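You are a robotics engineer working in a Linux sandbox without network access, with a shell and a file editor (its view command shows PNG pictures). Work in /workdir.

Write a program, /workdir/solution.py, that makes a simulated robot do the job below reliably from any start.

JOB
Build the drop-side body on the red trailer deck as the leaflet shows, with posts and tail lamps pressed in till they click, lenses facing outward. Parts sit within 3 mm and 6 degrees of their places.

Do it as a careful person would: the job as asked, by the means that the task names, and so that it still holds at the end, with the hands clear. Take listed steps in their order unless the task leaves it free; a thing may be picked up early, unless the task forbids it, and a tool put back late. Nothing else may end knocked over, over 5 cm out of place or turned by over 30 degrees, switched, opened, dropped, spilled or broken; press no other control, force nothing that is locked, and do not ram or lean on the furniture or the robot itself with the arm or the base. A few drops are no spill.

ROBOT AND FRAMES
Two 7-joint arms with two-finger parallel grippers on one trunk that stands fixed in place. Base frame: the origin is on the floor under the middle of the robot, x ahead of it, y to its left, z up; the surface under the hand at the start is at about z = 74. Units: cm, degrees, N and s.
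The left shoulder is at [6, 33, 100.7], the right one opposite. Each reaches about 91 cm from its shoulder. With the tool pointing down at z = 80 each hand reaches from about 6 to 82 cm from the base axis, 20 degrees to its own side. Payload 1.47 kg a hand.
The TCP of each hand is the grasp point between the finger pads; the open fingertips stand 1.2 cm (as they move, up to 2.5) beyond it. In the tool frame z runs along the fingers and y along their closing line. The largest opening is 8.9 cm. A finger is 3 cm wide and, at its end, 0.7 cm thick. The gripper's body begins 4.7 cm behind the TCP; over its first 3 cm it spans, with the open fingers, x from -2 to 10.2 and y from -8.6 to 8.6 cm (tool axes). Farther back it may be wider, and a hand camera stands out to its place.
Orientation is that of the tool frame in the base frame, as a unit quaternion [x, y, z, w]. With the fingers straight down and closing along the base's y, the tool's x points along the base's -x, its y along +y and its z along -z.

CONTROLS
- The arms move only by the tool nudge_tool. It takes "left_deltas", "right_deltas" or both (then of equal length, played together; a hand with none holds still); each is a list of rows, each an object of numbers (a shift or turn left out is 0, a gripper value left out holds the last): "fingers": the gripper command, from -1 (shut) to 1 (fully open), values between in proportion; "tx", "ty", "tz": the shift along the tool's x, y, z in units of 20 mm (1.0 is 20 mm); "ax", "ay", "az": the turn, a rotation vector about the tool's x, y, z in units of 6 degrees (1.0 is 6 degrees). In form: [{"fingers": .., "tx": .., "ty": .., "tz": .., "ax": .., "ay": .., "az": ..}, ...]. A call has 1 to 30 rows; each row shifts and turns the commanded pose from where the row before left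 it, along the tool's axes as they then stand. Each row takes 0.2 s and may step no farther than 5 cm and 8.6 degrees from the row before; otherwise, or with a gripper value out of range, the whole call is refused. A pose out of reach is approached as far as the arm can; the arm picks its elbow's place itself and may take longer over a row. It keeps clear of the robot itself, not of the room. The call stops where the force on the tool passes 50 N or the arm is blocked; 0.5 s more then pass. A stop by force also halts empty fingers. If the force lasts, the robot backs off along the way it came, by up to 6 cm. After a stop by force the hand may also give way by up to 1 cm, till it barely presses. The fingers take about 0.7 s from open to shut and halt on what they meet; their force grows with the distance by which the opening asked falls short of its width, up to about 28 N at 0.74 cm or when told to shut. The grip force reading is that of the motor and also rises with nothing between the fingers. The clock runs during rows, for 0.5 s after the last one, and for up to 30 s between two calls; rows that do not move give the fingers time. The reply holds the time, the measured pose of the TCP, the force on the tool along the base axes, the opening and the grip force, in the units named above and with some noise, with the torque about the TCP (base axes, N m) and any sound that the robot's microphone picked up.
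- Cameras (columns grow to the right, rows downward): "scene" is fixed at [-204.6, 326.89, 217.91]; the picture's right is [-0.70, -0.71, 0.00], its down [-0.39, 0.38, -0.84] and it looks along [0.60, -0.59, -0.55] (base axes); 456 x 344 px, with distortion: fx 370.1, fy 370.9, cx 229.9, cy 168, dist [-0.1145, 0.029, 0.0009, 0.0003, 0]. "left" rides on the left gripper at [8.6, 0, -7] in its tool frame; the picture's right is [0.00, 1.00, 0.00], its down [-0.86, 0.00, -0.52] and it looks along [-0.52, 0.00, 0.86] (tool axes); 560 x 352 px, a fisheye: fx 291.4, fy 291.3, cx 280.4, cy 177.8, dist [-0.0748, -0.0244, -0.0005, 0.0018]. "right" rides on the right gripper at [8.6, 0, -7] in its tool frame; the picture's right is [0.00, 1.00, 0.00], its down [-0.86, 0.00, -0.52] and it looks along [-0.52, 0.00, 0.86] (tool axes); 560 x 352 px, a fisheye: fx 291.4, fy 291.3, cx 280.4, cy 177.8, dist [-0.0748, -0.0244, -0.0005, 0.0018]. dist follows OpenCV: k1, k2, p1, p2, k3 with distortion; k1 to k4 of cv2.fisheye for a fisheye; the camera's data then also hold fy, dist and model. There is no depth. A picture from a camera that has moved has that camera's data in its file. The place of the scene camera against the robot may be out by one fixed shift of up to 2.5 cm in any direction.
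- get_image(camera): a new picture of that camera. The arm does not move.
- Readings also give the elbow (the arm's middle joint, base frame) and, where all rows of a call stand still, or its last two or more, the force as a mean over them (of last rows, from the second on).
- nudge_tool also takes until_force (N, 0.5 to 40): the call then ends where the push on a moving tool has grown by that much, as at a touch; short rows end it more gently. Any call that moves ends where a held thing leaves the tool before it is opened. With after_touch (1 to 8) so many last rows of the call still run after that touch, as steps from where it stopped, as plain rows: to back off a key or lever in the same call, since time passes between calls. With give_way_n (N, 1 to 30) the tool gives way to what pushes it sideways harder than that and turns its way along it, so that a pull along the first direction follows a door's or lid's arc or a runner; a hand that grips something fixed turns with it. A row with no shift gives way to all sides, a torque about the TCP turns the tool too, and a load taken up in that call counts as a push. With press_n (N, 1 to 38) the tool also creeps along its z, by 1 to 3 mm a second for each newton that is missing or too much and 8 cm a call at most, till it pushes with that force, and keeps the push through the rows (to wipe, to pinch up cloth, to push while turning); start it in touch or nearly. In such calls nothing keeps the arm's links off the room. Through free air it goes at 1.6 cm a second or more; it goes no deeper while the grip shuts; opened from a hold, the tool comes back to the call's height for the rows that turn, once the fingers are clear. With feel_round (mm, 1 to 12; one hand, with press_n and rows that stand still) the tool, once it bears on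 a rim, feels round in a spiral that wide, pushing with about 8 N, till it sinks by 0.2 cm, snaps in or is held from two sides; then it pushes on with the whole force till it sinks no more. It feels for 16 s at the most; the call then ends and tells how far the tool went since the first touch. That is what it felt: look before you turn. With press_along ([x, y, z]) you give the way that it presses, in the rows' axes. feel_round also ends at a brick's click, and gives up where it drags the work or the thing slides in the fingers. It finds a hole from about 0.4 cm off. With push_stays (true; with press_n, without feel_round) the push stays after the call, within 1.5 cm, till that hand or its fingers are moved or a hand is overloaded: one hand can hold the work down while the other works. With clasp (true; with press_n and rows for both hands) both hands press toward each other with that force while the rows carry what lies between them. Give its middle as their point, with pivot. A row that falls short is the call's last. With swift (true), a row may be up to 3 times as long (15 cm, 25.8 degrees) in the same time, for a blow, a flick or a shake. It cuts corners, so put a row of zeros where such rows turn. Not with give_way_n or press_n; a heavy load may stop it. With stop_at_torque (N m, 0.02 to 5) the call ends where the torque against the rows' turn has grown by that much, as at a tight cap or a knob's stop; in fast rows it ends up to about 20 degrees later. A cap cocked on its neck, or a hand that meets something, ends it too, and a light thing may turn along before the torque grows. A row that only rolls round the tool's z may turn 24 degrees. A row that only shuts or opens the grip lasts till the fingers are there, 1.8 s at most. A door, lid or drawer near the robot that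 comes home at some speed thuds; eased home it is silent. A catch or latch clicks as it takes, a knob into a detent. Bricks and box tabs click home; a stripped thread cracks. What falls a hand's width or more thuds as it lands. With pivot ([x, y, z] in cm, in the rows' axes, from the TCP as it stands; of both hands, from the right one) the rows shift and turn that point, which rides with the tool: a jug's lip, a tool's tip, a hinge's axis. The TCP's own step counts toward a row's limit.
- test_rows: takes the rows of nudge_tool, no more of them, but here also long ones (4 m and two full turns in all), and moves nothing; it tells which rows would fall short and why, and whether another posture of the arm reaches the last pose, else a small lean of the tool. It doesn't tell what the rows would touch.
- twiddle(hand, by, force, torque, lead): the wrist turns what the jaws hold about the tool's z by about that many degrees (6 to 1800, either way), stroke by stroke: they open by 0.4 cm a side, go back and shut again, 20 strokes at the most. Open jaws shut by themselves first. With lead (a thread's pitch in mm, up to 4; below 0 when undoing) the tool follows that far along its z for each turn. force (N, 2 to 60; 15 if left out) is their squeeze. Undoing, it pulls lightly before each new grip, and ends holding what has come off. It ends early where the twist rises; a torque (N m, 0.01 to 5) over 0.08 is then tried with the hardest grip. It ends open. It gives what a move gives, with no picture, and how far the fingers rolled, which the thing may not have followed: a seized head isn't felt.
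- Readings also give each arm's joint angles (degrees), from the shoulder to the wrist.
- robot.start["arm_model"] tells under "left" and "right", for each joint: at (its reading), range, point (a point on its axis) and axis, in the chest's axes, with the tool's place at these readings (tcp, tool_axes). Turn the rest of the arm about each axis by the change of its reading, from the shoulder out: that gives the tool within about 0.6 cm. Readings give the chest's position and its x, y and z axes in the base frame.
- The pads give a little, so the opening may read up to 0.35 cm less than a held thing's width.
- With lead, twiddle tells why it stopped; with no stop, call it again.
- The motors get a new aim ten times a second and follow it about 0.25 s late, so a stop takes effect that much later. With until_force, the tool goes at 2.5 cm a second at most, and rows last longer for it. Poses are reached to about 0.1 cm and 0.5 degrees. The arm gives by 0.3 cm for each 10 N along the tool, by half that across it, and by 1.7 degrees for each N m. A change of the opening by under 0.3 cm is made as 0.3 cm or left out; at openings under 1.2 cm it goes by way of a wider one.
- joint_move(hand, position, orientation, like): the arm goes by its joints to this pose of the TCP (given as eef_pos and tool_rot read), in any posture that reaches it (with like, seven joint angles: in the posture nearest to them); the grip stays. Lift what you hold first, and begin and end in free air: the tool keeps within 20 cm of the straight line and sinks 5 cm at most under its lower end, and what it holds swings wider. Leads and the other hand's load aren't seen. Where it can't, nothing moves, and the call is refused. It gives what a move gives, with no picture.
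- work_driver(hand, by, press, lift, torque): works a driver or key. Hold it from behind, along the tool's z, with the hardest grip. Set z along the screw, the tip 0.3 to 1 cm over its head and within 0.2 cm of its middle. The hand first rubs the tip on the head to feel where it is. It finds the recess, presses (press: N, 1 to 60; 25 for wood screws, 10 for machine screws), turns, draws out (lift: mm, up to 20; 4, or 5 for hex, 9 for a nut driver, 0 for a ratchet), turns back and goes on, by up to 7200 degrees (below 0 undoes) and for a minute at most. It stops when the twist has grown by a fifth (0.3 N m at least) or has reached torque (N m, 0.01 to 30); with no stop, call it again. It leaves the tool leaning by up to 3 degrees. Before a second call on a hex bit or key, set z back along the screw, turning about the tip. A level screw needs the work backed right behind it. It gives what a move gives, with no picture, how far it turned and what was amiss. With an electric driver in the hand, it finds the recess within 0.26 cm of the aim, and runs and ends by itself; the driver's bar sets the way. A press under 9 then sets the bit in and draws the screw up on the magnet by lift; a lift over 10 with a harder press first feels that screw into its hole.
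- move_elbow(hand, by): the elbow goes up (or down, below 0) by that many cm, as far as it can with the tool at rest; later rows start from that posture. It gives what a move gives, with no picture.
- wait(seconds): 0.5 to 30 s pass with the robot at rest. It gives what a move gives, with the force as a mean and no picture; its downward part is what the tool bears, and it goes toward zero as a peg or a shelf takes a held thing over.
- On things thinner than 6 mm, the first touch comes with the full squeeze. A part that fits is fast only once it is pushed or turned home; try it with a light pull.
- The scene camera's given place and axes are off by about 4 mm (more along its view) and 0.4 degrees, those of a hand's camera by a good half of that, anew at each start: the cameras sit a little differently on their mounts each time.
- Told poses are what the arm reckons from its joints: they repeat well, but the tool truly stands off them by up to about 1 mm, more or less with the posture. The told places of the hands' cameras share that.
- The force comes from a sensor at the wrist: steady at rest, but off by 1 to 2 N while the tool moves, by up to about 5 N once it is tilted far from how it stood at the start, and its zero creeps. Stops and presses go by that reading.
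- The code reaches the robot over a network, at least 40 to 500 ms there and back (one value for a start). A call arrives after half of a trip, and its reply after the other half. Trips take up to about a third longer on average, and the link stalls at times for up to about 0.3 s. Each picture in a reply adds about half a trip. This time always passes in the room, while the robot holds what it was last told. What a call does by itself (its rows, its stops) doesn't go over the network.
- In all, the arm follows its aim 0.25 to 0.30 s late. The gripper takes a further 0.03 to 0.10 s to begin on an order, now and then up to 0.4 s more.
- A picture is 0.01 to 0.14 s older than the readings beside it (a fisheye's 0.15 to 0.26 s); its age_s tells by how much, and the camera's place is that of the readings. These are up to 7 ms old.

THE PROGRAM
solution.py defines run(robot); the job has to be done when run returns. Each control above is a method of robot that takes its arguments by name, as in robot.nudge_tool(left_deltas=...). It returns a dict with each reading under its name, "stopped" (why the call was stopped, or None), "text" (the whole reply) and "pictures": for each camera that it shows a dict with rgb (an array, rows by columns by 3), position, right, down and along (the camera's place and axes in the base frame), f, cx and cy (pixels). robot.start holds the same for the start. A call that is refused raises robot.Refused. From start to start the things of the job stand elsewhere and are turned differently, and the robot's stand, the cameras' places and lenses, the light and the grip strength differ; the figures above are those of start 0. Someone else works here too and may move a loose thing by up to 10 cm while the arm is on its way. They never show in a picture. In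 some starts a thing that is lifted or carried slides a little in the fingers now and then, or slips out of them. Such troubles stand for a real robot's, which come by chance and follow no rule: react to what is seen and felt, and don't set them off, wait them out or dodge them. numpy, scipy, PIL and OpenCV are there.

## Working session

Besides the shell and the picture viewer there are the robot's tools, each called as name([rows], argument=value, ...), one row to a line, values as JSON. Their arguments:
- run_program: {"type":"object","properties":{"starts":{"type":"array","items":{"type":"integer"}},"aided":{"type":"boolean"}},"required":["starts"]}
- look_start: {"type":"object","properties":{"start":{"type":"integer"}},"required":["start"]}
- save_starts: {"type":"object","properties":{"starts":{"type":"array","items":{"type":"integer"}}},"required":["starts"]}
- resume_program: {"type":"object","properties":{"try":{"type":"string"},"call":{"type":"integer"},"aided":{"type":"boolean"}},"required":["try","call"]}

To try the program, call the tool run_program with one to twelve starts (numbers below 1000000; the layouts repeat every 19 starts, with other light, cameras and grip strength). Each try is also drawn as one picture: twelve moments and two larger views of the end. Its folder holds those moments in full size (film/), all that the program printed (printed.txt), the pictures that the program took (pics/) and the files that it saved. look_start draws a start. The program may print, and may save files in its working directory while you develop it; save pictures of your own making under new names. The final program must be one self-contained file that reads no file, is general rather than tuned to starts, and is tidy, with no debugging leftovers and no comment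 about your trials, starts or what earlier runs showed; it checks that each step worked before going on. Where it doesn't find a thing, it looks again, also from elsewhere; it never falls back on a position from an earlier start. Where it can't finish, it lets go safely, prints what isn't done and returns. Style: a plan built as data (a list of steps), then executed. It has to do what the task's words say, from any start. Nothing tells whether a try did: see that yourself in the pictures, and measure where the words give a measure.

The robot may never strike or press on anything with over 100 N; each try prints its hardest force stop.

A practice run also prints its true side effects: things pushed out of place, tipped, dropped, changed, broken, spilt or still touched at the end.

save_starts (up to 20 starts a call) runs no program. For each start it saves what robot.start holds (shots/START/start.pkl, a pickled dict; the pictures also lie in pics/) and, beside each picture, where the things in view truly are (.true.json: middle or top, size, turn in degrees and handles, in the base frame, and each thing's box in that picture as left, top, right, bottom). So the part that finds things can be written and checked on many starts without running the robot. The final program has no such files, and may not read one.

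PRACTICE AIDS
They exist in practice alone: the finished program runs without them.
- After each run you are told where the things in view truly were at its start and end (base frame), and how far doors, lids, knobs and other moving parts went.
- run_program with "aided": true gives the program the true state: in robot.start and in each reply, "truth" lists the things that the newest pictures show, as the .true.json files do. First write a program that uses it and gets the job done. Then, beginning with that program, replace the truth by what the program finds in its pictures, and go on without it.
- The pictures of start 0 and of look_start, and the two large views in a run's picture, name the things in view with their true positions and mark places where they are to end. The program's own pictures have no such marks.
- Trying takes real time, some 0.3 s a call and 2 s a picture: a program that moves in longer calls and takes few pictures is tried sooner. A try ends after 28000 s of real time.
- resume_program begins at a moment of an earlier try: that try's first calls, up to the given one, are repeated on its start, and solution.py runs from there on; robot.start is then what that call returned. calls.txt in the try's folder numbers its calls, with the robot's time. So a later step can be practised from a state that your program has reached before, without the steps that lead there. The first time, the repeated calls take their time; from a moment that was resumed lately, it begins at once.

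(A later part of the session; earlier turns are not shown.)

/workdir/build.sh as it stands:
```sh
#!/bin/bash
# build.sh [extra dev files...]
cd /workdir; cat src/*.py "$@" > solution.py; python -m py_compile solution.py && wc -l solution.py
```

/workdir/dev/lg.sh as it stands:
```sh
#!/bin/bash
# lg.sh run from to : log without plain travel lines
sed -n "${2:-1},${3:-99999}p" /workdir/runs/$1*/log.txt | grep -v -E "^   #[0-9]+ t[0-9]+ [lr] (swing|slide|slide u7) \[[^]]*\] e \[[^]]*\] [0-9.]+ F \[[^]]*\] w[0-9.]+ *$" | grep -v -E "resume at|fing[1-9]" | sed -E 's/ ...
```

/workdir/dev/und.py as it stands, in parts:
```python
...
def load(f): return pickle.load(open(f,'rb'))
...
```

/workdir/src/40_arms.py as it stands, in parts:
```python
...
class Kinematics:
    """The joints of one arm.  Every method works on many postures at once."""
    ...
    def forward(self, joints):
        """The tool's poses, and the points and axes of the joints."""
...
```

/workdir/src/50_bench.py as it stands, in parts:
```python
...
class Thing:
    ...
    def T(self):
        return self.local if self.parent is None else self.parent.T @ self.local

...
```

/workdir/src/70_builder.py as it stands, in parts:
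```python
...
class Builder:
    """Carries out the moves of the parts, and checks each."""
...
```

View /workdir/v/a.png

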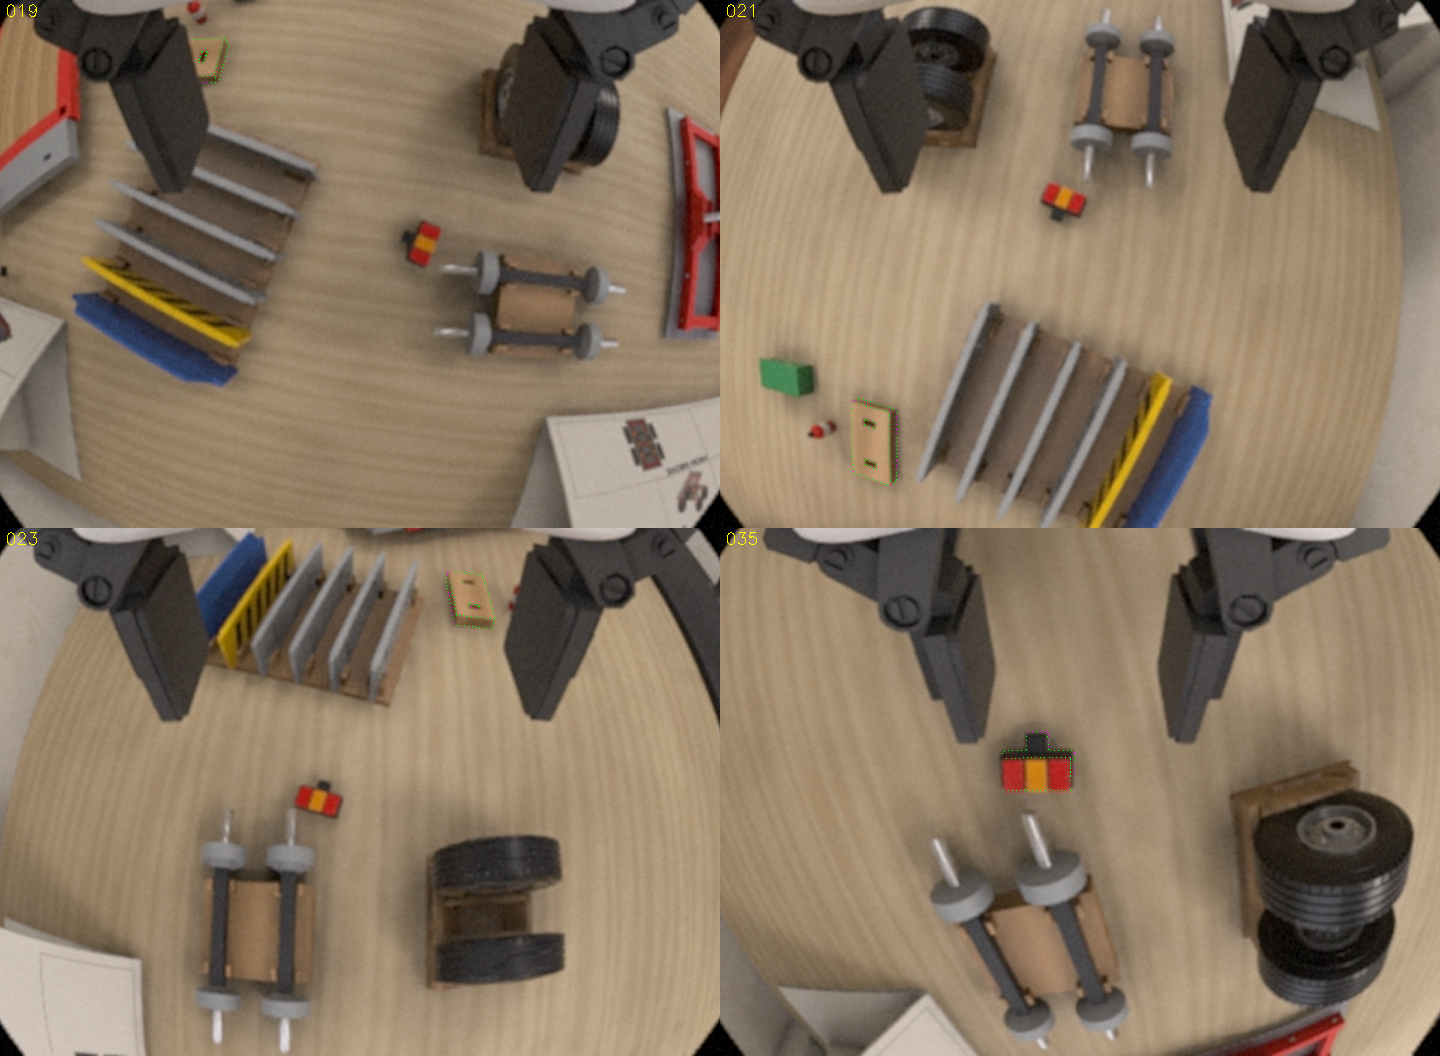

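```bash
cd /workdir && dev/lg.sh 028_start61 | sed -n '/^TAKE headboard/,$p' | cut -c1-170 | head -90
```

```text
TAKE headboard left lean 15 at [79.84 31.08 74.62] real 1112
 #363 look l 067
 fit panel comb [0.08 0.13 0.01 0.00 0.00 0.33] 0.65 292
 fit headboard [0.01 0.06 -0.00 0.98 0.00 -0.08] 0.97 84
 #365 l fing0.0 [77.93 27.28 82.38] e [0.04 0.01 0.05] 0.3 F [1. 1. 0.] w0.35 
SEAT headboard left lean 15 at [62.96 15.71 78.60] real 1125
 TROUBLE the headboard slipped out of the fingers
 #367 l DROP [75.98 26.91 95.03] e [0.00 0.00 0.00] 0.0 F [ 1. 0. -0.] w0.00 the held thing left the tool 
 FIND AGAIN headboard
 #370 look l 068
 #372 look l 069
 #374 look l 070
 search 0.44 0.29 0.28 [80.1 22.3 75. ]
 #377 look l 071
 #381 look l 072
 search 0.42 0.36 0.33 [79.9 22.4 75.2]
 FOUND [79.89 22.41 75.16] up [-0.00 0.93 0.36] NoneType truth None
SWEEP headboard left lean 25 at [89.62 24.92 73.94] real 1167
 #382 l fing0.0 [74.66 24.46 88.13] e [-0.03 0.02 -0.00] 0.2 F [1. 0. 1.] w0.00 
 #386 l slide u2.5 [78.87 23.18 78.65] e [-0.06 -0.01 1.14] 0.3 F [ 1. 0. -0.] w0.00 UF 
 #387 l slide p4 [85.79 27.32 77.57] e [-0.06 0.13 -1.08] 0.1 F [ 0. -0. 4.] w0.00 
 TROUBLE the headboard had to be pulled into the open
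 FIND AGAIN headboard
 #392 look l 073
 #394 look l 074
 #396 look l 075
 search 0.78 0.78 0.77 [86. 24.5 74.3]
 #399 look l 076
 #403 look l 077
 search 0.76 0.76 0.65 [86. 24.5 74.5]
 FOUND [85.99 24.45 74.49] up [0.04 0.99 -0.11] NoneType truth None
SWEEP headboard left lean 25 at [85.55 23.12 74.86] real 1235
 #404 l fing0.0 [74.50 27.09 87.59] e [-0.04 0.00 0.07] 0.1 F [1. 1. 0.] w0.00 
 #408 l slide u2.5 [83.11 23.14 77.55] e [-0.01 -0.02 0.85] 0.1 F [ 0. -0. 1.] w0.00 UF 
 #409 l slide p4 [85.96 22.47 77.17] e [-0.06 0.08 -0.37] 0.2 F [-1. 1. 4.] w0.00 
 TROUBLE the headboard had to be pulled into the open
 FIND AGAIN headboard
 #414 look l 078
 #416 look l 079
 #418 look l 080
 search 0.62 0.55 0.53 [88.2 24.4 74.2]
 #421 look l 081
 #425 look l 082
 search 0.65 0.57 0.56 [88.2 24.3 74.2]
 FOUND [88.15 24.29 74.30] up [0.00 1.00 0.00] NoneType truth None
SWEEP headboard left lean 45 at [87.44 22.01 74.30] real 1293
 #426 l fing0.0 [76.65 27.02 87.48] e [-0.03 0.01 0.06] 0.2 F [1. 1. 0.] w0.00 
 #430 l slide u2.5 [84.50 25.55 77.15] e [0.04 0.06 1.02] 0.3 F [1. 1. 1.] w0.00 UF 
 #431 l slide p4 [87.17 24.02 77.14] e [0.11 0.03 -0.01] 0.4 F [0. 2. 4.] w0.00 
 TROUBLE the headboard had to be pulled into the open
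 FIND AGAIN headboard
 #436 look l 083
 #438 look l 084
 #440 look l 085
 search 0.83 0.72 0.72 [90.7 22.8 74.2]
 #443 look l 086
 #447 look l 087
 search 0.89 0.75 0.73 [90.7 22.8 74.2]
 FOUND [90.66 22.82 74.30] up [0.00 1.00 0.00] NoneType truth None
SWEEP headboard left lean 45 at [89.48 19.90 74.30] real 1349
 #448 l fing0.0 [76.23 25.90 87.46] e [-0.04 -0.04 0.04] 0.2 F [1. 1. 0.] w0.00 
 #452 l slide u2.5 [87.62 22.30 77.15] e [0.08 -0.02 1.02] 0.3 F [1. 1. 1.] w0.00 UF 
 #453 l slide p4 [89.82 20.26 77.12] e [0.15 0.06 -0.03] 0.3 F [0. 2. 3.] w0.00 
 TROUBLE the headboard had to be pulled into the open
 FIND AGAIN headboard
 #458 look l 088
 #460 look l 089
 #462 look l 090
 search 0.89 0.77 0.76 [92.3 21.7 74.2]
 #465 look l 091
 #469 look l 092
 search 0.90 0.77 0.56 [92.3 21.7 74.2]
 FOUND [92.31 21.65 74.30] up [0.00 1.00 0.00] NoneType truth None
SWEEP headboard left lean 45 at [90.48 18.37 74.30] real 1400
 #470 l fing0.0 [74.94 25.33 87.46] e [-0.02 0.01 0.08] 0.3 F [1. 1. 0.] w0.00 
 #474 l slide u2.5 [88.35 23.05 77.13] e [0.07 -0.02 1.00] 0.2 F [1. 1. 1.] w0.00 UF 
 #475 l slide p4 [89.82 20.50 77.13] e [0.04 0.03 0.00] 0.1 F [0. 2. 4.] w0.00 
 TROUBLE the headboard had to be pulled into the open
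 FIND AGAIN headboard
 #480 look l 093
 #482 look l 094
 #484 look l 095
 search 0.88 0.77 0.64 [92.5 21.6 74.2]
 #487 look l 096
 #491 look l 097
 search 0.89 0.76 0.74 [92.5 21.6 74.2]
 FOUND [92.48 21.61 74.30] up [0.00 1.00 0.00] NoneType truth None
SWEEP headboard left lean 45 at [90.64 18.36 74.30] real 1449
 #492 l fing0.0 [75.12 25.30 87.44] e [0.01 0.01 0.06] 0.4 F [1. 1. 1.] w0.00 
 #496 l slide u2.5 [88.45 23.06 77.13] e [0.00 0.00 1.00] 0.2 F [1. 1. 2.] w0.00 UF 
```

```bash
cd /workdir && dev/lg.sh 028_start60 | sed -n '/^TAKE roof bow/,$p' | cut -c1-170 | head -190
```

```text
TAKE roof bow right lean 0 at [48.64 -45.22 75.00] real 959
 #353 look r 065
 fit bow rack [-0.06 -0.08 -0.05 -0.00 0.01 -0.14] 0.74 496
 fit roof bow [0.01 -0.02 0.00 -0.08 -0.07 -0.11] 0.91 110
 #355 r fing0.0 [48.56 -45.26 83.29] e [-0.03 0.04 0.01] 0.3 F [1. 0. 0.] w1.01 
SEAT roof bow right lean 0 at [44.03 -20.26 83.69] real 975
 #360 look r 066
 fit deck [0.14 -0.09 0.00 0.01 0.01 -0.06] 0.77 676
 fit load [-0.00 -0.00 0.00 -0.01 -0.10 0.02] 0.00 0
 #362 r slide u5 [44.17 -20.34 92.11] e [0.04 0.02 0.69] 0.2 F [ 0. 0. -0.] w1.01 UF 
 inserted True [0.04 0.02 0.09]
 #365 look r 067
 fit deck [-0.01 0.04 -0.01 -0.03 0.01 0.10] 0.75 762
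 fit roof bow [-0.00 -0.01 0.15 -0.08 0.54 -0.24] 0.97 92
 misfit 0.15 0.6
TAKE roof bow right lean 0 at [52.30 -43.83 74.95] real 997
 #368 look r 068
 fit bow rack [0.01 0.02 -0.01 -0.00 -0.00 -0.27] 0.84 297
 fit roof bow [-0.03 0.00 0.01 -0.10 0.17 -0.12] 0.98 102
 #370 r fing0.0 [52.28 -43.82 83.35] e [-0.02 0.01 0.07] 0.3 F [ 1. 0. -0.] w1.01 
SEAT roof bow right lean 0 at [44.78 -4.31 83.70] real 1011
 #375 look r 069
 fit deck [0.06 -0.06 -0.04 -0.01 0.02 -0.06] 0.82 1109
 fit load [-0.00 -0.00 0.01 0.01 -0.01 -0.02] 0.00 0
 #377 r slide u5 [44.86 -4.33 92.16] e [0.01 0.06 0.69] 0.3 F [ 0. -0. 1.] w1.01 UF 
 inserted True [0.01 0.06 0.09]
 #380 look r 070
 fit deck [-0.06 0.03 0.01 -0.10 0.02 0.06] 0.82 1078
 fit roof bow [-0.01 -0.02 0.10 -0.13 0.43 -0.11] 0.97 95
 misfit 0.10 0.5
TAKE roof bow right lean 0 at [56.03 -42.35 74.94] real 1040
 #383 look r 071
 fit bow rack [0.04 -0.05 -0.01 0.00 -0.01 0.06] 0.90 208
 fit roof bow [-0.02 -0.00 0.01 -0.24 0.14 -0.12] 0.98 98
 #385 r fing0.0 [56.05 -42.41 83.30] e [-0.00 0.01 0.04] 0.2 F [0. 0. 0.] w1.01 
SEAT roof bow right lean 0 at [45.39 11.63 83.66] real 1052
 TROUBLE the roof bow slipped out of the fingers
 #387 r DROP [56.03 -42.40 97.13] e [0.00 0.00 0.00] 0.0 F [ 1. 0. -0.] w0.00 the held thing left the tool 
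 FIND AGAIN roof bow
 #390 look r 072
 #392 look r 073
 #394 look r 074
 search 0.73 0.71 0.69 [ 60.5 -41.8 75.5]
 #397 look r 075
 #401 look r 076
 search 0.65 0.65 0.65 [ 60.6 -41.7 75.4]
 FOUND [60.59 -41.70 75.58] up [0.00 1.00 0.00] NoneType truth None
TAKE roof bow right lean 0 at [57.48 -44.21 75.58] real 1098
 #406 look r 077
 fit roof bow [0.07 0.01 0.00 0.00 0.00 0.94] 0.53 185
 #408 r fing0.0 [65.08 -48.43 77.75] e [0.05 0.03 0.02] 0.2 F [1. 0. 0.] w0.00 
 TROUBLE the fingers missed the roof bow
TAKE roof bow right lean 0 at [57.59 -44.26 75.58] real 1121
 #414 look r 078
 fit roof bow [0.04 -0.27 -0.00 -0.00 -0.00 -0.71] 0.62 150
 #416 r fing0.0 [64.28 -42.36 77.72] e [-0.02 0.02 -0.01] 0.2 F [0. 0. 0.] w0.00 
 TROUBLE the fingers missed the roof bow
TAKE roof bow right lean 0 at [57.60 -44.49 75.58] real 1141
 #420 look r 079
 fit roof bow [0.02 -0.03 -0.00 -0.00 -0.00 -0.93] 0.67 132
 #422 r fing0.0 [61.08 -38.36 77.75] e [-0.00 0.03 0.02] 0.3 F [0. 0. 1.] w0.00 
 TROUBLE the fingers missed the roof bow
TAKE roof bow right lean 0 at [57.58 -44.47 75.58] real 1157
 #426 look r 080
 fit roof bow [-0.22 0.23 -0.00 -0.00 -0.00 -6.46] 0.71 135
 TROUBLE the roof bow lies otherwise than it seemed
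TAKE roof bow right lean 0 at [57.10 -43.87 75.58] real 1166
 #430 look r 081
 fit roof bow [0.01 -0.08 -0.00 -0.00 -0.00 0.69] 0.38 124
 TROUBLE the roof bow was not where it had been
 FIND AGAIN roof bow
 #435 look r 082
 #437 look r 083
 #439 look r 084
 search 0.79 0.72 0.71 [ 60.5 -41.6 75.6]
 #442 look r 085
 #446 look r 086
 search 0.70 0.67 0.67 [ 60.5 -41.6 75.5]
 FOUND [60.54 -41.56 75.58] up [0.00 1.00 0.00] NoneType truth None
TAKE roof bow right lean 0 at [57.14 -43.67 75.58] real 1232
 #451 look r 087
 fit roof bow [-0.08 -0.28 -0.00 -0.00 0.00 0.48] 0.54 140
 #453 r fing0.0 [64.79 -44.33 77.77] e [0.03 -0.00 0.04] 0.3 F [1. 0. 0.] w0.00 
 TROUBLE the fingers missed the roof bow
TAKE roof bow right lean 0 at [57.08 -43.97 75.58] real 1264
 #459 look r 088
 fit roof bow [-0.04 0.37 -0.00 0.00 -0.00 -0.94] 0.54 134
 #460 r slide u7 [65.37 -45.95 78.28] e [0.04 0.02 0.55] 0.3 F [-0. 0. 2.] w2.16 UF 
 TROUBLE the fingers missed the roof bow
TAKE roof bow right lean 0 at [57.01 -43.55 75.58] real 1293
 #466 look r 089
 fit roof bow [0.16 -0.08 -0.00 -0.00 0.00 0.17] 0.59 173
 #468 r fing0.0 [55.57 -35.25 77.75] e [0.02 0.00 0.02] 0.3 F [ 1. 0. -0.] w0.76 
OFFER roof bow right lean 42 at [64.26 -2.76 93.45] real 1307
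 #473 look r 090
 fit load [0.00 0.00 -0.00 -0.00 0.00 0.00] 0.00 0
 #476 look l 091
 fit deck [-0.09 -0.13 -0.08 0.14 0.08 -0.21] 0.82 396
 fit roof bow [0.66 -0.01 0.29 1.12 -7.16 -0.21] 0.79 92
 SIDE [0.06 -0.63 0.45] 7.2 
TAKE roof bow left lean 48 at [64.26 -2.76 93.45] real 1325
 #480 look l 092
 fit roof bow [-0.07 -0.05 -0.00 0.04 0.03 0.38] 0.87 86
 fit roof bow [-0.07 -0.05 -0.00 0.04 0.03 0.38] 0.87 86
 #482 l fing0.0 [59.65 3.68 98.39] e [-0.02 -0.04 0.03] 0.2 F [ 0. -1. -0.] w1.01 
SEAT roof bow left lean 0 at [45.39 11.63 83.66] real 1341
 #489 look l 093
 fit deck [-0.10 0.12 0.03 -0.01 0.02 0.00] 0.83 536
 fit load [0.00 -0.00 0.01 -0.00 0.50 0.02] 0.00 0
 #492 look r 094
 fit deck [0.17 -0.16 0.02 0.10 0.09 0.14] 0.68 440
 fit roof bow [-0.59 -0.00 0.22 0.06 4.23 -0.01] 0.68 128
 SIDE [0.23 0.01 0.12] 4.1 
 #495 l slide u5 [41.96 11.85 92.00] e [0.10 -0.03 0.69] 0.1 F [ 0. -1. 1.] w1.01 UF 
 inserted True [0.10 -0.03 0.09]
 #498 look l 095
 fit deck [0.00 -0.05 -0.05 0.06 0.01 -0.14] 0.86 475
 fit roof bow [-0.01 0.01 -0.03 -0.23 0.07 -0.15] 0.96 43
 misfit 0.03 0.3
TAKE ridge pole right lean 20 at [74.50 -10.67 77.40] real 1367
 #502 look r 096
 fit pole rest [0.18 0.04 -0.00 0.00 0.00 -0.19] 0.61 257
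 fit ridge pole [-0.04 -0.02 -0.03 0.00 0.06 -0.01] 0.68 147
 misfit 0.04 0.1
 #507 look r 097
 fit pole rest [-0.21 -0.10 -0.00 -0.00 -0.00 0.13] 0.64 232
 fit ridge pole [0.00 0.04 -0.01 -0.00 -0.18 -0.12] 0.84 122
 #509 r fing0.0 [74.10 -7.56 78.91] e [-0.01 -0.02 0.04] 0.2 F [ 1. -0. -0.] w0.76 
SEAT ridge pole right lean 0 at [44.65 -4.29 91.01] real 1384
 #514 look r 098
 fit deck [0.21 -0.03 0.08 0.02 0.01 0.10] 0.81 623
 fit load [0.00 0.00 0.38 -0.01 -1.27 0.01] 0.00 0
 #519 look l 099
 fit deck [-0.07 0.00 -0.03 -0.12 -0.04 -0.02] 0.78 654
 fit ridge pole [0.11 0.01 -0.33 -0.04 1.12 -0.08] 1.07 133
 TROUBLE there is no clear way for the left hand
SEAT ridge pole right lean 0 at [44.86 -4.32 91.08] real 1407
 TROUBLE there is no clear way for the left hand
SEAT ridge pole right lean 20 at [44.86 -4.32 91.08] real 1407
 TROUBLE there is no clear way for the left hand
SEAT ridge pole right lean 20 at [44.86 -4.32 91.08] real 1408
 TROUBLE there is no clear way for the left hand
SEAT ridge pole right lean 20 at [44.86 -4.32 91.08] real 1409
 TROUBLE there is no clear way for the left hand
SEAT ridge pole right lean 20 at [44.86 -4.32 91.08] real 1409
 TROUBLE there is no clear way for the left hand
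SEAT ridge pole right lean 40 at [44.86 -4.32 91.08] real 1410
 TROUBLE there is no clear way for the left hand
SEAT ridge pole right lean 40 at [44.86 -4.32 91.08] real 1410
 TROUBLE there is no clear way for the left hand
SEAT ridge pole right lean 40 at [44.86 -4.32 91.08] real 1411
 TROUBLE there is no clear way for the left hand
SEAT ridge pole right lean 0 at [44.86 -4.32 91.08] real 1412
 TROUBLE there is no clear way for the left hand
SEAT ridge pole right lean 0 at [44.86 -4.32 91.08] real 1412
 TROUBLE there is no clear way for the left hand
SEAT ridge pole right lean 20 at [44.86 -4.32 91.08] real 1413
 TROUBLE there is no clear way for the left hand
 TROUBLE there is no clear way for the left hand
 #520 r slide u3 [44.75 -1.06 92.81] e [-0.03 0.05 18.81] 0.1 F [ 1. -0. 0.] w0.76 UF 
END real 1427 cpu 128 mem 349
```

```bash
cd /workdir && cat > dev/probe1.py <<'E'

def run(robot):
    B=Builder(robot); a=B.bench.arms[0]; K=a.kinematics
    def go(q,tag=''):
        q=np.array(q,float); T=K.forward(q[None])[0][0]
        try:
            r=robot.joint_move(hand='left',position=[float(x) for x in T[:3,3]],orientation=[float(x) for x in Rotation.from_matrix(T[:3,:3]).as_quat()],like=[float(x) for x in q])
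            print(tag,q.astype(int).tolist(),'z%.0f'%T[2,3],'ok',np.round(r['left_joint angles']).astype(int).tolist(),r['stopped'] or ''); return True
        except robot.Refused as e: print(tag,q.astype(int).tolist(),'z%.0f'%T[2,3],'REF',str(e)[:40]); return False
    q0=[42,-2,0,121,-45,91,128]; q1=[0,19,0,91,26,116,-149]
    go([0,0,0,100,0,80,128]); go(q0); go(q1,'A')
    go(q0); go(q0[:6]+[-149],'B')
    go(q0); go(q1[:6]+[128],'C'); go(q1,'D')
    for j6 in (80,90,100,110,120,130):
        go([10,10,0,95,0,j6,150]); go([10,10,0,95,0,j6,-150],'roll')
    for j6 in (100,120,140):
        for j7 in (-120,-80,-40,0,40,80,120): go([10,10,0,95,0,j6,j7],'scan')
E
./build.sh dev/probe1.py
```

```text
2419 solution.py
```

run_program(starts=[53], aided=true)

```text
start 53: the program ran to its end; ended at 166 s after 41 calls; force stops 0; side effects: none; picture: runs/029_start53/film.png
truly, at the start (base frame, cm): trailer deck middle [48.5, -2.6, 76.3], turned 26.0 degrees; side panel middle [62.4, 29.7, 77.1], turned -107.0 degrees; side panel middle [65.6, 28.8, 77.1], turned -107.0 degrees; side panel middle [68.7, 27.9, 77.1], turned -107.0 degrees; side panel middle [71.9, 26.9, 77.1], turned -107.0 degrees; striped tailgate middle [75.0, 26.0, 77.1], turned -107.0 degrees; headboard middle [78.2, 25.0, 78.2], turned -107.0 degrees; roof bow middle [50.5, -38.7, 79.0], turned -57.0 degrees; roof bow middle [53.9, -36.6, 79.0], turned -57.0 degrees; roof bow middle [57.2, -34.4, 79.0], turned -57.0 degrees; ridge pole middle [75.8, -12.9, 77.4], turned -90.0 degrees; model toolbox middle [44.1, 26.8, 75.5], turned -85.0 degrees; model fire extinguisher middle [49.0, 22.9, 76.1], turned 91.0 degrees; body post middle [73.1, -37.8, 78.5], turned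 -92.0 degrees; body post middle [77.9, -37.9, 78.5], turned -92.0 degrees; body post middle [72.9, -42.6, 78.5], turned -92.0 degrees
truly, at the end (base frame, cm): trailer deck middle [48.5, -2.6, 76.3], turned 26.0 degrees; side panel middle [62.4, 29.7, 77.1], turned -107.0 degrees; side panel middle [65.6, 28.8, 77.1], turned -107.0 degrees; side panel middle [68.7, 27.9, 77.1], turned -107.0 degrees; side panel middle [71.9, 26.9, 77.1], turned -107.0 degrees; striped tailgate middle [75.0, 26.0, 77.1], turned -107.0 degrees; headboard middle [78.2, 25.0, 78.2], turned -107.0 degrees; roof bow middle [50.5, -38.7, 79.0], turned -57.0 degrees; roof bow middle [53.9, -36.6, 79.0], turned -57.0 degrees; roof bow middle [57.2, -34.4, 79.0], turned -57.0 degrees; ridge pole middle [75.8, -12.9, 77.4], turned -90.0 degrees; model toolbox middle [44.1, 26.8, 75.5], turned -85.0 degrees; model fire extinguisher middle [49.0, 22.9, 76.1], turned 91.0 degrees; body post middle [73.1, -37.8, 78.5], turned -92.0 degrees; body post middle [77.9, -37.9, 78.5], turned -92.0 degrees; body post middle [72.9, -42.6, 78.5], turned -92.0 degrees
91, 128] 
C [0, 19, 0, 91, 26, 116, 128] z102 ok [1, 19, -1, 91, 26, 116, 128] 
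D [0, 19, 0, 91, 26, 116, -149] z102 ok [-3, 19, 4, 91, 25, 116, -148] 
 [10, 10, 0, 95, 0, 80, 150] z102 ok [12, 10, -3, 95, 0, 80, 150] 
roll [10, 10, 0, 95, 0, 80, -150] z102 ok [10, 10, 0, 95, 0, 80, -150] 
 [10, 10, 0, 95, 0, 90, 150] z101 ok [14, 10, -5, 95, 0, 90, 149] 
roll [10, 10, 0, 95, 0, 90, -150] z101 ok [6, 10, 4, 95, 0, 90, -150] 
 [10, 10, 0, 95, 0, 100, 150] z102 ok [12, 10, -3, 95, 0, 100, 150] 
roll [10, 10, 0, 95, 0, 100, -150] z102 ok [10, 10, 0, 95, 0, 100, -150] 
 [10, 10, 0, 95, 0, 110, 150] z103 ok [11, 10, -1, 95, 0, 110, 150] 
roll [10, 10, 0, 95, 0, 110, -150] z103 ok [8, 10, 2, 95, 0, 110, -150] 
 [10, 10, 0, 95, 0, 120, 150] z104 ok [10, 10, 0, 95, 0, 120, 150] 
roll [10, 10, 0, 95, 0, 120, -150] z104 ok [7, 10, 4, 95, 0, 120, -150] 
 [10, 10, 0, 95, 0, 130, 150] z107 ok [11, 10, -1, 95, 0, 130, 150] 
roll [10, 10, 0, 95, 0, 130, -150] z107 ok [5, 10, 5, 95, 0, 130, -149] 
scan [10, 10, 0, 95, 0, 100, -120] z102 ok [7, 10, 3, 95, 0, 100, -120] 
scan [10, 10, 0, 95, 0, 100, -80] z102 ok [9, 10, 1, 95, 0, 100, -80] 
scan [10, 10, 0, 95, 0, 100, -40] z102 ok [11, 10, -1, 95, 0, 100, -40] 
scan [10, 10, 0, 95, 0, 100, 0] z102 ok [14, 10, -4, 95, 0, 100, 0] 
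scan [10, 10, 0, 95, 0, 100, 40] z102 ok [10, 10, -1, 95, 0, 100, 40] 
scan [10, 10, 0, 95, 0, 100, 80] z102 ok [13, 10, -3, 95, 0, 100, 80] 
scan [10, 10, 0, 95, 0, 100, 120] z102 ok [15, 10, -6, 95, 1, 100, 120] 
scan [10, 10, 0, 95, 0, 120, -120] z104 ok [5, 10, 6, 95, 0, 120, -119] 
scan [10, 10, 0, 95, 0, 120, -80] z104 ok [8, 10, 3, 95, 0, 120, -79] 
scan [10, 10, 0, 95, 0, 120, -40] z104 ok [10, 10, 0, 95, 0, 120, -40] 
scan [10, 10, 0, 95, 0, 120, 0] z104 ok [13, 10, -3, 95, 0, 120, 0] 
scan [10, 10, 0, 95, 0, 120, 40] z104 ok [11, 10, -1, 95, 0, 120, 40] 
scan [10, 10, 0, 95, 0, 120, 80] z104 ok [13, 10, -4, 95, 0, 120, 80] 
scan [10, 10, 0, 95, 0, 120, 120] z104 ok [10, 10, -1, 95, 0, 120, 120] 
scan [10, 10, 0, 95, 0, 140, -120] z110 ok [8, 10, 2, 95, 0, 140, -120] 
scan [10, 10, 0, 95, 0, 140, -80] z110 ok [11, 10, -1, 95, 0, 140, -80] 
scan [10, 10, 0, 95, 0, 140, -40] z110 ok [14, 10, -5, 95, 0, 140, -41] 
scan [10, 10, 0, 95, 0, 140, 0] z110 ok [12, 10, -3, 95, 0, 140, 0] 
scan [10, 10, 0, 95, 0, 140, 40] z110 ok [10, 10, 0, 95, 0, 140, 40] 
scan [10, 10, 0, 95, 0, 140, 80] z110 ok [14, 10, -4, 95, 0, 140, 79] 
scan [10, 10, 0, 95, 0, 140, 120] z110 ok [12, 10, -2, 95, 0, 140, 120]
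```

```bash
cd /workdir && head -9 runs/029_start53/printed.txt; grep -h -B3 -A3 REFUSED runs/027_start{38,43,47}/log.txt runs/023_start24/log.txt| cut -c1-140 | head -80
```

```text
 [0, 0, 0, 100, 0, 80, 128] z107 ok [16, 0, -15, 100, 0, 80, 128] 
 [42, -2, 0, 121, -45, 91, 128] z102 ok [35, -2, 7, 121, -45, 91, 128] 
A [0, 19, 0, 91, 26, 116, -149] z102 ok [-3, 19, 3, 91, 25, 116, -148] 
 [42, -2, 0, 121, -45, 91, 128] z102 ok [35, -2, 7, 121, -45, 91, 128] 
B [42, -2, 0, 121, -45, 91, -149] z102 ok [35, -2, 7, 121, -45, 91, -149] 
 [42, -2, 0, 121, -45, 91, 128] z102 ok [30, -2, 11, 121, -45, 91, 128] 
C [0, 19, 0, 91, 26, 116, 128] z102 ok [1, 19, -1, 91, 26, 116, 128] 
D [0, 19, 0, 91, 26, 116, -149] z102 ok [-3, 19, 4, 91, 25, 116, -148] 
 [10, 10, 0, 95, 0, 80, 150] z102 ok [12, 10, -3, 95, 0, 80, 150] 
   #301 t680 l slide [72.16 27.99 83.19] e [0.01 0.01 -0.07] 0.3 F [ 0. -1. -1.] w0.60  
SEAT side panel left lean 45 at [70.22 -13.87 78.61] real 977
   #302 t683 l slide [72.11 27.90 105.26] e [-0.04 -0.08 -0.08] 0.4 F [ 0. -0. -1.] w0.60  
   REFUSED left it found no way there; nothing moved
   #303 t683 l SWINGFAIL [72.11 27.90 105.26] e [3.16 35.03 -0.08] 152.1 F [ 0. -0. -1.] w0.60  
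   #304 t685 l slide [64.33 26.25 105.29] e [0.00 -0.07 -0.05] 0.4 F [ 0. -0. -1.] w0.60  
   REFUSED left it found no way there; nothing moved
   #305 t685 l SWINGFAIL [64.33 26.25 105.29] e [-0.71 28.83 -0.05] 152.1 F [ 0. -0. -1.] w0.60  
   #306 t687 l slide [48.70 22.90 105.37] e [0.03 -0.09 0.03] 0.3 F [ 0. -1. -0.] w0.60  
   REFUSED left it found no way there; nothing moved
   #307 t687 l SWINGFAIL [48.70 22.90 105.37] e [-11.14 19.40 0.03] 152.2 F [ 0. -1. -0.] w0.60  
   #308 t689 l slide [44.04 21.95 105.39] e [0.04 -0.05 0.05] 0.2 F [ 0. -1. -1.] w0.60  
   REFUSED left it found no way there; nothing moved
   #309 t689 l SWINGFAIL [44.04 21.95 105.39] e [-8.00 9.33 12.05] 152.3 F [ 0. -1. -1.] w0.60  
   #310 t695 l swing [52.10 12.61 98.38] e [0.06 -0.01 0.04] 0.2 F [-0.  0. -1.] w0.60  
   #311 t707 l slide u7 [70.25 -8.59 91.16] e [0.00 0.06 0.04] 0.3 F [-0.  0. -1.] w0.60  
--
   #310 t722 r slide [71.35 9.87 83.31] e [-0.06 -0.02 -0.01] 0.3 F [0. 0. 0.] w0.59  
SEAT side panel right lean 30 at [52.89 -30.32 78.57] real 1068
   #311 t725 r slide [71.41 9.84 98.45] e [-0.00 -0.05 0.03] 0.3 F [ 0. -0.  0.] w0.59  
   REFUSED right it found no way there; nothing moved
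   #312 t725 r SWINGFAIL [71.41 9.84 98.45] e [14.05 40.29 0.03] 105.4 F [ 0. -0.  0.] w0.59  
   #313 t727 r slide [68.76 6.84 105.38] e [-0.05 -0.02 -0.04] 0.3 F [ 0. -1.  0.] w0.59  
   REFUSED right it found no way there; nothing moved
   #314 t727 r SWINGFAIL [68.76 6.84 105.38] e [13.09 36.22 -0.04] 105.3 F [ 0. -1.  0.] w0.59  
   #315 t729 r slide [63.49 0.72 105.42] e [-0.10 -0.07 -0.00] 0.2 F [ 1. -0.  0.] w0.59  
   #316 t732 r swing [50.63 -26.24 98.45] e [0.03 -0.07 0.03] 0.2 F [ 0. -1.  0.] w0.59  
--
   #52 t116 l swing [27.00 40.03 107.99] e [0.00 0.03 -0.01] 0.4 F [-0. -0. -0.] w5.00  
SEAT tail lamp right lean 15 at [33.05 -34.84 78.58] real 182
   #53 t117 r slide [41.98 -2.23 90.70] e [-0.02 0.01 -0.02] 0.4 F [-1. -1. -1.] w3.40  
   REFUSED right it found no way there; nothing moved
   #54 t117 r SWINGFAIL [41.98 -2.23 90.70] e [9.00 32.68 -0.98] 140.7 F [-1. -1. -1.] w3.40  
   #55 t119 r slide [42.00 -2.25 95.75] e [-0.00 -0.01 0.03] 0.2 F [-1. -1. -1.] w3.40  
   #56 t125 r swing [32.94 -34.91 96.75] e [-0.04 -0.00 0.07] 0.0 F [ 0. -0.  0.] w3.40  
--
   #82 t191 l swing [27.06 39.97 108.00] e [0.06 -0.03 0.00] 0.3 F [ 0.  0. -0.] w5.00  
SEAT tail lamp right lean 15 at [24.74 -27.53 78.53] real 379
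   #83 t192 r slide [42.00 -2.21 90.75] e [0.00 0.02 0.01] 0.2 F [-1. -1. -1.] w3.40  
   REFUSED right it found no way there; nothing moved
   #84 t192 r SWINGFAIL [42.00 -2.21 90.75] e [17.33 25.40 -0.94] 141.0 F [-1. -1. -1.] w3.40  
   #85 t193 r slide [41.97 -2.23 95.77] e [-0.03 0.00 0.03] 0.1 F [-1. -1. -1.] w3.40  
   #86 t199 r swing [24.62 -27.60 96.68] e [-0.05 0.01 -0.01] 0.2 F [-0. -1. -0.] w3.40  
--
   #337 t775 r slide [74.60 12.24 83.09] e [0.03 -0.01 -0.02] 0.3 F [ 0.  1. -1.] w0.59  
SEAT tailgate right lean 45 at [61.10 -22.89 78.45] real 902
   #338 t777 r slide [74.64 12.19 98.11] e [0.07 -0.06 -0.14] 0.4 F [ 1.  1. -1.] w0.59  
   REFUSED right it found no way there; nothing moved
   #339 t777 r SWINGFAIL [74.64 12.19 98.11] e [13.40 29.90 -0.16] 166.0 F [ 1.  1. -1.] w0.59  
   #340 t779 r slide [73.36 10.67 105.12] e [0.12 -0.09 -0.13] 0.6 F [ 1.  1. -1.] w0.59  
   REFUSED right it found no way there; nothing moved
   #341 t779 r SWINGFAIL [73.36 10.67 105.12] e [12.12 28.38 -0.15] 166.0 F [ 1.  1. -1.] w0.59  
   #342 t780 r slide [67.87 4.78 105.24] e [-0.04 -0.01 -0.01] 0.1 F [ 0.  1. -0.] w0.59  
   REFUSED right it found no way there; nothing moved
   #343 t780 r SWINGFAIL [67.87 4.78 105.24] e [14.39 24.42 -0.03] 165.9 F [ 0.  1. -0.] w0.59  
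   #344 t783 r slide [57.24 -7.12 105.21] e [-0.02 0.03 -0.04] 0.1 F [ 1.  1. -0.] w0.59  
   #345 t789 r swing [45.73 -21.57 105.26] e [0.02 0.00 -0.01] 0.1 F [ 0.  0. -1.] w0.59  
```

```bash
cd /workdir && cat > dev/probe1.py <<'E'

def run(robot):
    st=pickle.load(open('/workdir/shots/15/start.pkl','rb')); K=Kinematics(st,'left')
    print(np.round(robot.start['left_joint angles']))
    def go(q,tag=''):
        q=np.array(q,float); T=K.forward(q[None])[0][0]
        try:
            r=robot.joint_move(hand='left',position=[float(x) for x in T[:3,3]],orientation=[float(x) for x in Rotation.from_matrix(T[:3,:3]).as_quat()],like=[float(x) for x in q])
            print(tag,q.astype(int).tolist(),'z%.0f'%T[2,3],'ok',np.round(r['left_joint angles']).astype(int).tolist(),r['stopped'] or '','w%.1f'%r['left_width']); return True
        except robot.Refused as e: print(tag,q.astype(int).tolist(),'z%.0f'%T[2,3],'REF',str(e)[:40]); return False
    q0=[42,-2,0,121,-45,91,128]; q1=[0,19,0,91,26,116,-149]
    go(q1,'A0'); go(q0); go(q1,'A')
    go(q0); go(q0[:6]+[-149],'B')
    go(q0); go(q1[:6]+[128],'C'); go(q1,'D')
    for j6 in (80,100,115,130):
        go([10,10,0,95,0,j6,150]); go([10,10,0,95,0,j6,-150],'roll')
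import pickle
E
./build.sh dev/probe1.py
```

```text
2419 solution.py
```

resume_program(try="028_start53", call=141, aided=true)

```text
start 53: the program ran to its end; ended at 460 s after 16 calls; force stops 0; side effects: none; picture: runs/030_start53/film.png
truly, at the start (base frame, cm): trailer deck middle [48.5, -2.6, 76.3], turned 26.0 degrees; side panel middle [62.4, 29.7, 77.1], turned -107.0 degrees; side panel middle [65.6, 28.8, 77.1], turned -107.0 degrees; side panel middle [68.7, 27.9, 77.1], turned -107.0 degrees; side panel middle [71.9, 26.9, 77.1], turned -107.0 degrees; striped tailgate middle [75.0, 26.0, 77.1], turned -107.0 degrees; headboard middle [78.2, 25.0, 78.2], turned -107.0 degrees; roof bow middle [50.5, -38.7, 79.0], turned -57.0 degrees; roof bow middle [53.9, -36.6, 79.0], turned -57.0 degrees; roof bow middle [57.2, -34.4, 79.0], turned -57.0 degrees; ridge pole middle [75.8, -12.9, 77.4], turned -90.0 degrees; model toolbox middle [44.1, 26.8, 75.5], turned -85.0 degrees; model fire extinguisher middle [49.0, 22.9, 76.1], turned 91.0 degrees; body post middle [73.1, -37.8, 78.5], turned -92.0 degrees; body post middle [77.9, -37.9, 78.5], turned -92.0 degrees; body post middle [72.9, -42.6, 78.5], turned -92.0 degrees
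truly, at the end (base frame, cm): trailer deck middle [48.5, -2.6, 76.3], turned 26.0 degrees; side panel middle [62.3, 23.8, 77.1], turned -106.0 degrees; side panel middle [65.5, 22.9, 77.1], turned -106.0 degrees; side panel middle [68.6, 21.9, 77.1], turned -106.0 degrees; side panel middle [71.8, 21.0, 77.1], turned -106.0 degrees; striped tailgate middle [75.0, 20.1, 77.1], turned -106.0 degrees; headboard middle [78.1, 19.1, 78.2], turned -106.0 degrees; roof bow middle [50.5, -38.7, 79.0], turned -57.0 degrees; roof bow middle [53.9, -36.6, 79.0], turned -57.0 degrees; roof bow middle [57.2, -34.4, 79.0], turned -57.0 degrees; ridge pole middle [75.8, -12.9, 77.4], turned -90.0 degrees; model toolbox middle [44.0, 27.2, 75.5], turned -88.0 degrees; model fire extinguisher middle [49.0, 22.9, 76.1], turned 91.0 degrees; body post middle [73.1, -37.8, 78.5], turned -92.0 degrees; body post middle [77.9, -37.9, 78.5], turned -92.0 degrees; body post middle [72.9, -42.6, 78.5], turned -92.0 degrees
[ 29.  18.  18. 128. -49.  78. 153.]
A0 [0, 19, 0, 91, 26, 116, -149] z102 ok [-2, 19, 2, 91, 26, 116, -148]  w5.0
 [42, -2, 0, 121, -45, 91, 128] z102 ok [36, -2, 6, 121, -45, 91, 128]  w5.0
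A [0, 19, 0, 91, 26, 116, -149] z102 ok [-2, 19, 2, 91, 26, 116, -149]  w5.0
 [42, -2, 0, 121, -45, 91, 128] z102 ok [36, -2, 6, 121, -45, 91, 128]  w5.0
B [42, -2, 0, 121, -45, 91, -149] z102 ok [36, -2, 6, 121, -45, 91, -149]  w5.0
 [42, -2, 0, 121, -45, 91, 128] z102 ok [31, -2, 11, 121, -45, 91, 128]  w5.0
C [0, 19, 0, 91, 26, 116, 128] z102 ok [0, 19, 0, 91, 26, 116, 128]  w5.0
D [0, 19, 0, 91, 26, 116, -149] z102 ok [-3, 19, 4, 91, 25, 116, -148]  w5.0
 [10, 10, 0, 95, 0, 80, 150] z102 ok [12, 10, -2, 95, 0, 80, 150]  w5.0
roll [10, 10, 0, 95, 0, 80, -150] z102 ok [9, 10, 1, 95, 0, 80, -150]  w5.0
 [10, 10, 0, 95, 0, 100, 150] z102 ok [14, 10, -5, 95, 1, 100, 149]  w5.0
roll [10, 10, 0, 95, 0, 100, -150] z102 ok [7, 10, 3, 95, 0, 100, -150]  w5.0
 [10, 10, 0, 95, 0, 115, 150] z104 ok [14, 10, -4, 95, 1, 115, 149]  w5.0
roll [10, 10, 0, 95, 0, 115, -150] z103 ok [6, 10, 5, 95, 0, 115, -149]  w5.0
 [10, 10, 0, 95, 0, 130, 150] z107 ok [14, 10, -4, 95, 0, 130, 149]  w5.0
roll [10, 10, 0, 95, 0, 130, -150] z107 ok [8, 10, 3, 95, 0, 130, -149]  w5.0
```

```bash
cd /workdir && sed -n '128,146p' runs/028_start53/calls.txt; tail -4 runs/028_start53/calls.txt; grep -E "#1(3[0-9]|4[0-2]) " runs/028_start53/log.txt | cut -c1-120;  tail -8 runs/028_start53/log.txt | cut -c1-150
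```

```text
128 328.1 s get_image
129 332.3 s nudge_tool
130 333.4 s nudge_tool
131 334.7 s nudge_tool
132 336.9 s nudge_tool
133 338.6 s nudge_tool
134 340.1 s nudge_tool
135 341.9 s nudge_tool
136 344.2 s nudge_tool
137 345.4 s nudge_tool
138 388.2 s nudge_tool
139 393.4 s nudge_tool
140 394.6 s nudge_tool
141 396.8 s nudge_tool
142 398.1 s nudge_tool
143 402.2 s joint_move
140 394.6 s nudge_tool
141 396.8 s nudge_tool
142 398.1 s nudge_tool
143 402.2 s joint_move
   #130 t333 l fing0.0 [69.07 44.06 76.89] e [-0.02 0.04 0.04] 0.2 F [-0. -0. -0.] w3.40  
   #131 t335 l slide [69.07 44.04 79.87] e [-0.02 0.02 0.02] 0.2 F [ 0. -0. -1.] w3.40  
   #132 t337 l slide [69.10 44.03 94.83] e [0.01 0.01 -0.07] 0.2 F [ 0. -0. -1.] w3.40  
   #133 t337 l SWINGFAIL [69.10 44.03 94.83] e [19.21 45.79 -0.06] 135.0 F [ 0. -0. -1.] w3.40  
   #134 t339 l slide [63.04 38.82 94.83] e [-0.04 0.08 -0.07] 0.3 F [ 0.  0. -0.] w3.40  
   #135 t339 l SWINGFAIL [63.04 38.82 94.83] e [15.07 32.81 4.94] 134.9 F [ 0.  0. -0.] w3.40  
   #136 t340 l slide [63.09 38.73 101.83] e [0.01 -0.01 -0.07] 0.2 F [ 0. -0. -0.] w3.40  
   #137 t340 l SWINGFAIL [63.09 38.73 101.83] e [13.20 40.49 -0.06] 134.9 F [ 0. -0. -0.] w3.40  
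   #138 t342 l slide [56.99 33.60 101.92] e [-0.07 0.13 0.02] 0.3 F [ 0.  0. -0.] w3.40  
   #139 t342 l SWINGFAIL [56.99 33.60 101.92] e [9.02 27.59 7.03] 134.8 F [ 0.  0. -0.] w3.40  
   #140 t344 l slide [45.00 22.99 101.96] e [-0.04 0.08 0.06] 0.2 F [ 0. -0. -0.] w3.40  
   #141 t344 l SWINGFAIL [45.00 22.99 101.96] e [-1.04 9.22 12.07] 134.9 F [ 0. -0. -0.] w3.40  
   #142 t345 l slide [43.95 22.05 101.92] e [-0.05 0.05 0.02] 0.2 F [ 0. -0. -0.] w3.40  
   #256 t345 l SWINGFAIL [43.95 22.05 101.92] e [-0.05 0.05 0.03] 134.9 F [ 0. -0. -0.] w3.40  
  TROUBLE there is no clear way for the left hand
   #258 t393 l slide u3 [44.01 22.31 76.88] e [0.01 0.31 2.88] 0.3 F [-0. -0.  1.] w3.40 stopped in row 22 (left): UF 
   #259 t395 l fing5.0 [44.00 22.32 76.87] e [-0.00 0.32 -0.02] 0.3 F [ 0. -0. -0.] w5.00  
   #260 t397 l slide [41.03 18.44 82.94] e [0.05 0.24 -0.03] 0.1 F [ 0. -1. -0.] w5.00  
   #261 t398 l slide [40.94 18.50 89.62] e [-0.09 0.06 -0.08] 0.0 F [ 0. -0. -0.] w5.00  
   #262 t402 l swing [26.99 40.05 108.02] e [-0.01 0.05 0.02] 0.3 F [ 1. -0. -0.] w5.00  
END real 732 cpu 76 mem 378
```

resume_program(try="028_start53", call=137, aided=true)

```text
start 53: the program ran to its end; ended at 388 s after 16 calls; force stops 0; side effects: tb lamp1 is still touched; picture: runs/031_start53/film.png
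truly, at the start (base frame, cm): trailer deck middle [48.5, -2.6, 76.3], turned 26.0 degrees; side panel middle [62.4, 29.7, 77.1], turned -107.0 degrees; side panel middle [65.6, 28.8, 77.1], turned -107.0 degrees; side panel middle [68.7, 27.9, 77.1], turned -107.0 degrees; side panel middle [71.9, 26.9, 77.1], turned -107.0 degrees; striped tailgate middle [75.0, 26.0, 77.1], turned -107.0 degrees; headboard middle [78.2, 25.0, 78.2], turned -107.0 degrees; roof bow middle [50.5, -38.7, 79.0], turned -57.0 degrees; roof bow middle [53.9, -36.6, 79.0], turned -57.0 degrees; roof bow middle [57.2, -34.4, 79.0], turned -57.0 degrees; ridge pole middle [75.8, -12.9, 77.4], turned -90.0 degrees; model toolbox middle [44.1, 26.8, 75.5], turned -85.0 degrees; model fire extinguisher middle [49.0, 22.9, 76.1], turned 91.0 degrees; body post middle [73.1, -37.8, 78.5], turned -92.0 degrees; body post middle [77.9, -37.9, 78.5], turned -92.0 degrees; body post middle [72.9, -42.6, 78.5], turned -92.0 degrees
truly, at the end (base frame, cm): trailer deck middle [48.5, -2.6, 76.3], turned 26.0 degrees; side panel middle [62.3, 23.8, 77.1], turned -106.0 degrees; side panel middle [65.5, 22.9, 77.1], turned -106.0 degrees; side panel middle [68.6, 21.9, 77.1], turned -106.0 degrees; side panel middle [71.8, 21.0, 77.1], turned -106.0 degrees; striped tailgate middle [75.0, 20.1, 77.1], turned -106.0 degrees; headboard middle [78.1, 19.1, 78.2], turned -106.0 degrees; roof bow middle [50.5, -38.7, 79.0], turned -57.0 degrees; roof bow middle [53.9, -36.6, 79.0], turned -57.0 degrees; roof bow middle [57.2, -34.4, 79.0], turned -57.0 degrees; ridge pole middle [75.8, -12.9, 77.4], turned -90.0 degrees; model toolbox middle [44.1, 26.8, 75.5], turned -85.0 degrees; model fire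 extinguisher middle [49.0, 22.9, 76.1], turned 91.0 degrees; body post middle [73.1, -37.8, 78.5], turned -92.0 degrees; body post middle [77.9, -37.9, 78.5], turned -92.0 degrees; body post middle [72.9, -42.6, 78.5], turned -92.0 degrees
[ 27.  -3.  15. 121. -44.  91. 128.]
A0 [0, 19, 0, 91, 26, 116, -149] z102 REF it found no way there; nothing moved
 [42, -2, 0, 121, -45, 91, 128] z102 ok [27, -2, 14, 121, -45, 91, 128]  w3.4
A [0, 19, 0, 91, 26, 116, -149] z102 REF it found no way there; nothing moved
 [42, -2, 0, 121, -45, 91, 128] z102 ok [27, -2, 14, 121, -45, 91, 128]  w3.4
B [42, -2, 0, 121, -45, 91, -149] z102 REF it found no way there; nothing moved
 [42, -2, 0, 121, -45, 91, 128] z102 ok [27, -2, 14, 121, -45, 91, 128]  w3.4
C [0, 19, 0, 91, 26, 116, 128] z102 ok [2, 19, -2, 91, 26, 116, 128]  w3.4
D [0, 19, 0, 91, 26, 116, -149] z102 REF it found no way there; nothing moved
 [10, 10, 0, 95, 0, 80, 150] z102 ok [13, 10, -3, 95, 0, 80, 150]  w3.4
roll [10, 10, 0, 95, 0, 80, -150] z102 ok [8, 10, 2, 95, -1, 80, -150]  w3.4
 [10, 10, 0, 95, 0, 100, 150] z102 ok [8, 10, 2, 95, 0, 100, 150]  w3.4
roll [10, 10, 0, 95, 0, 100, -150] z102 ok [9, 10, 1, 95, 0, 100, -150]  w3.4
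 [10, 10, 0, 95, 0, 115, 150] z104 ok [12, 10, -2, 95, 0, 115, 150]  w3.4
roll [10, 10, 0, 95, 0, 115, -150] z103 ok [10, 10, 0, 95, 0, 115, -150]  w3.4
 [10, 10, 0, 95, 0, 130, 150] z107 REF it found no way there; nothing moved
roll [10, 10, 0, 95, 0, 130, -150] z107 ok [9, 10, 1, 95, 0, 130, -150]  w3.4
```

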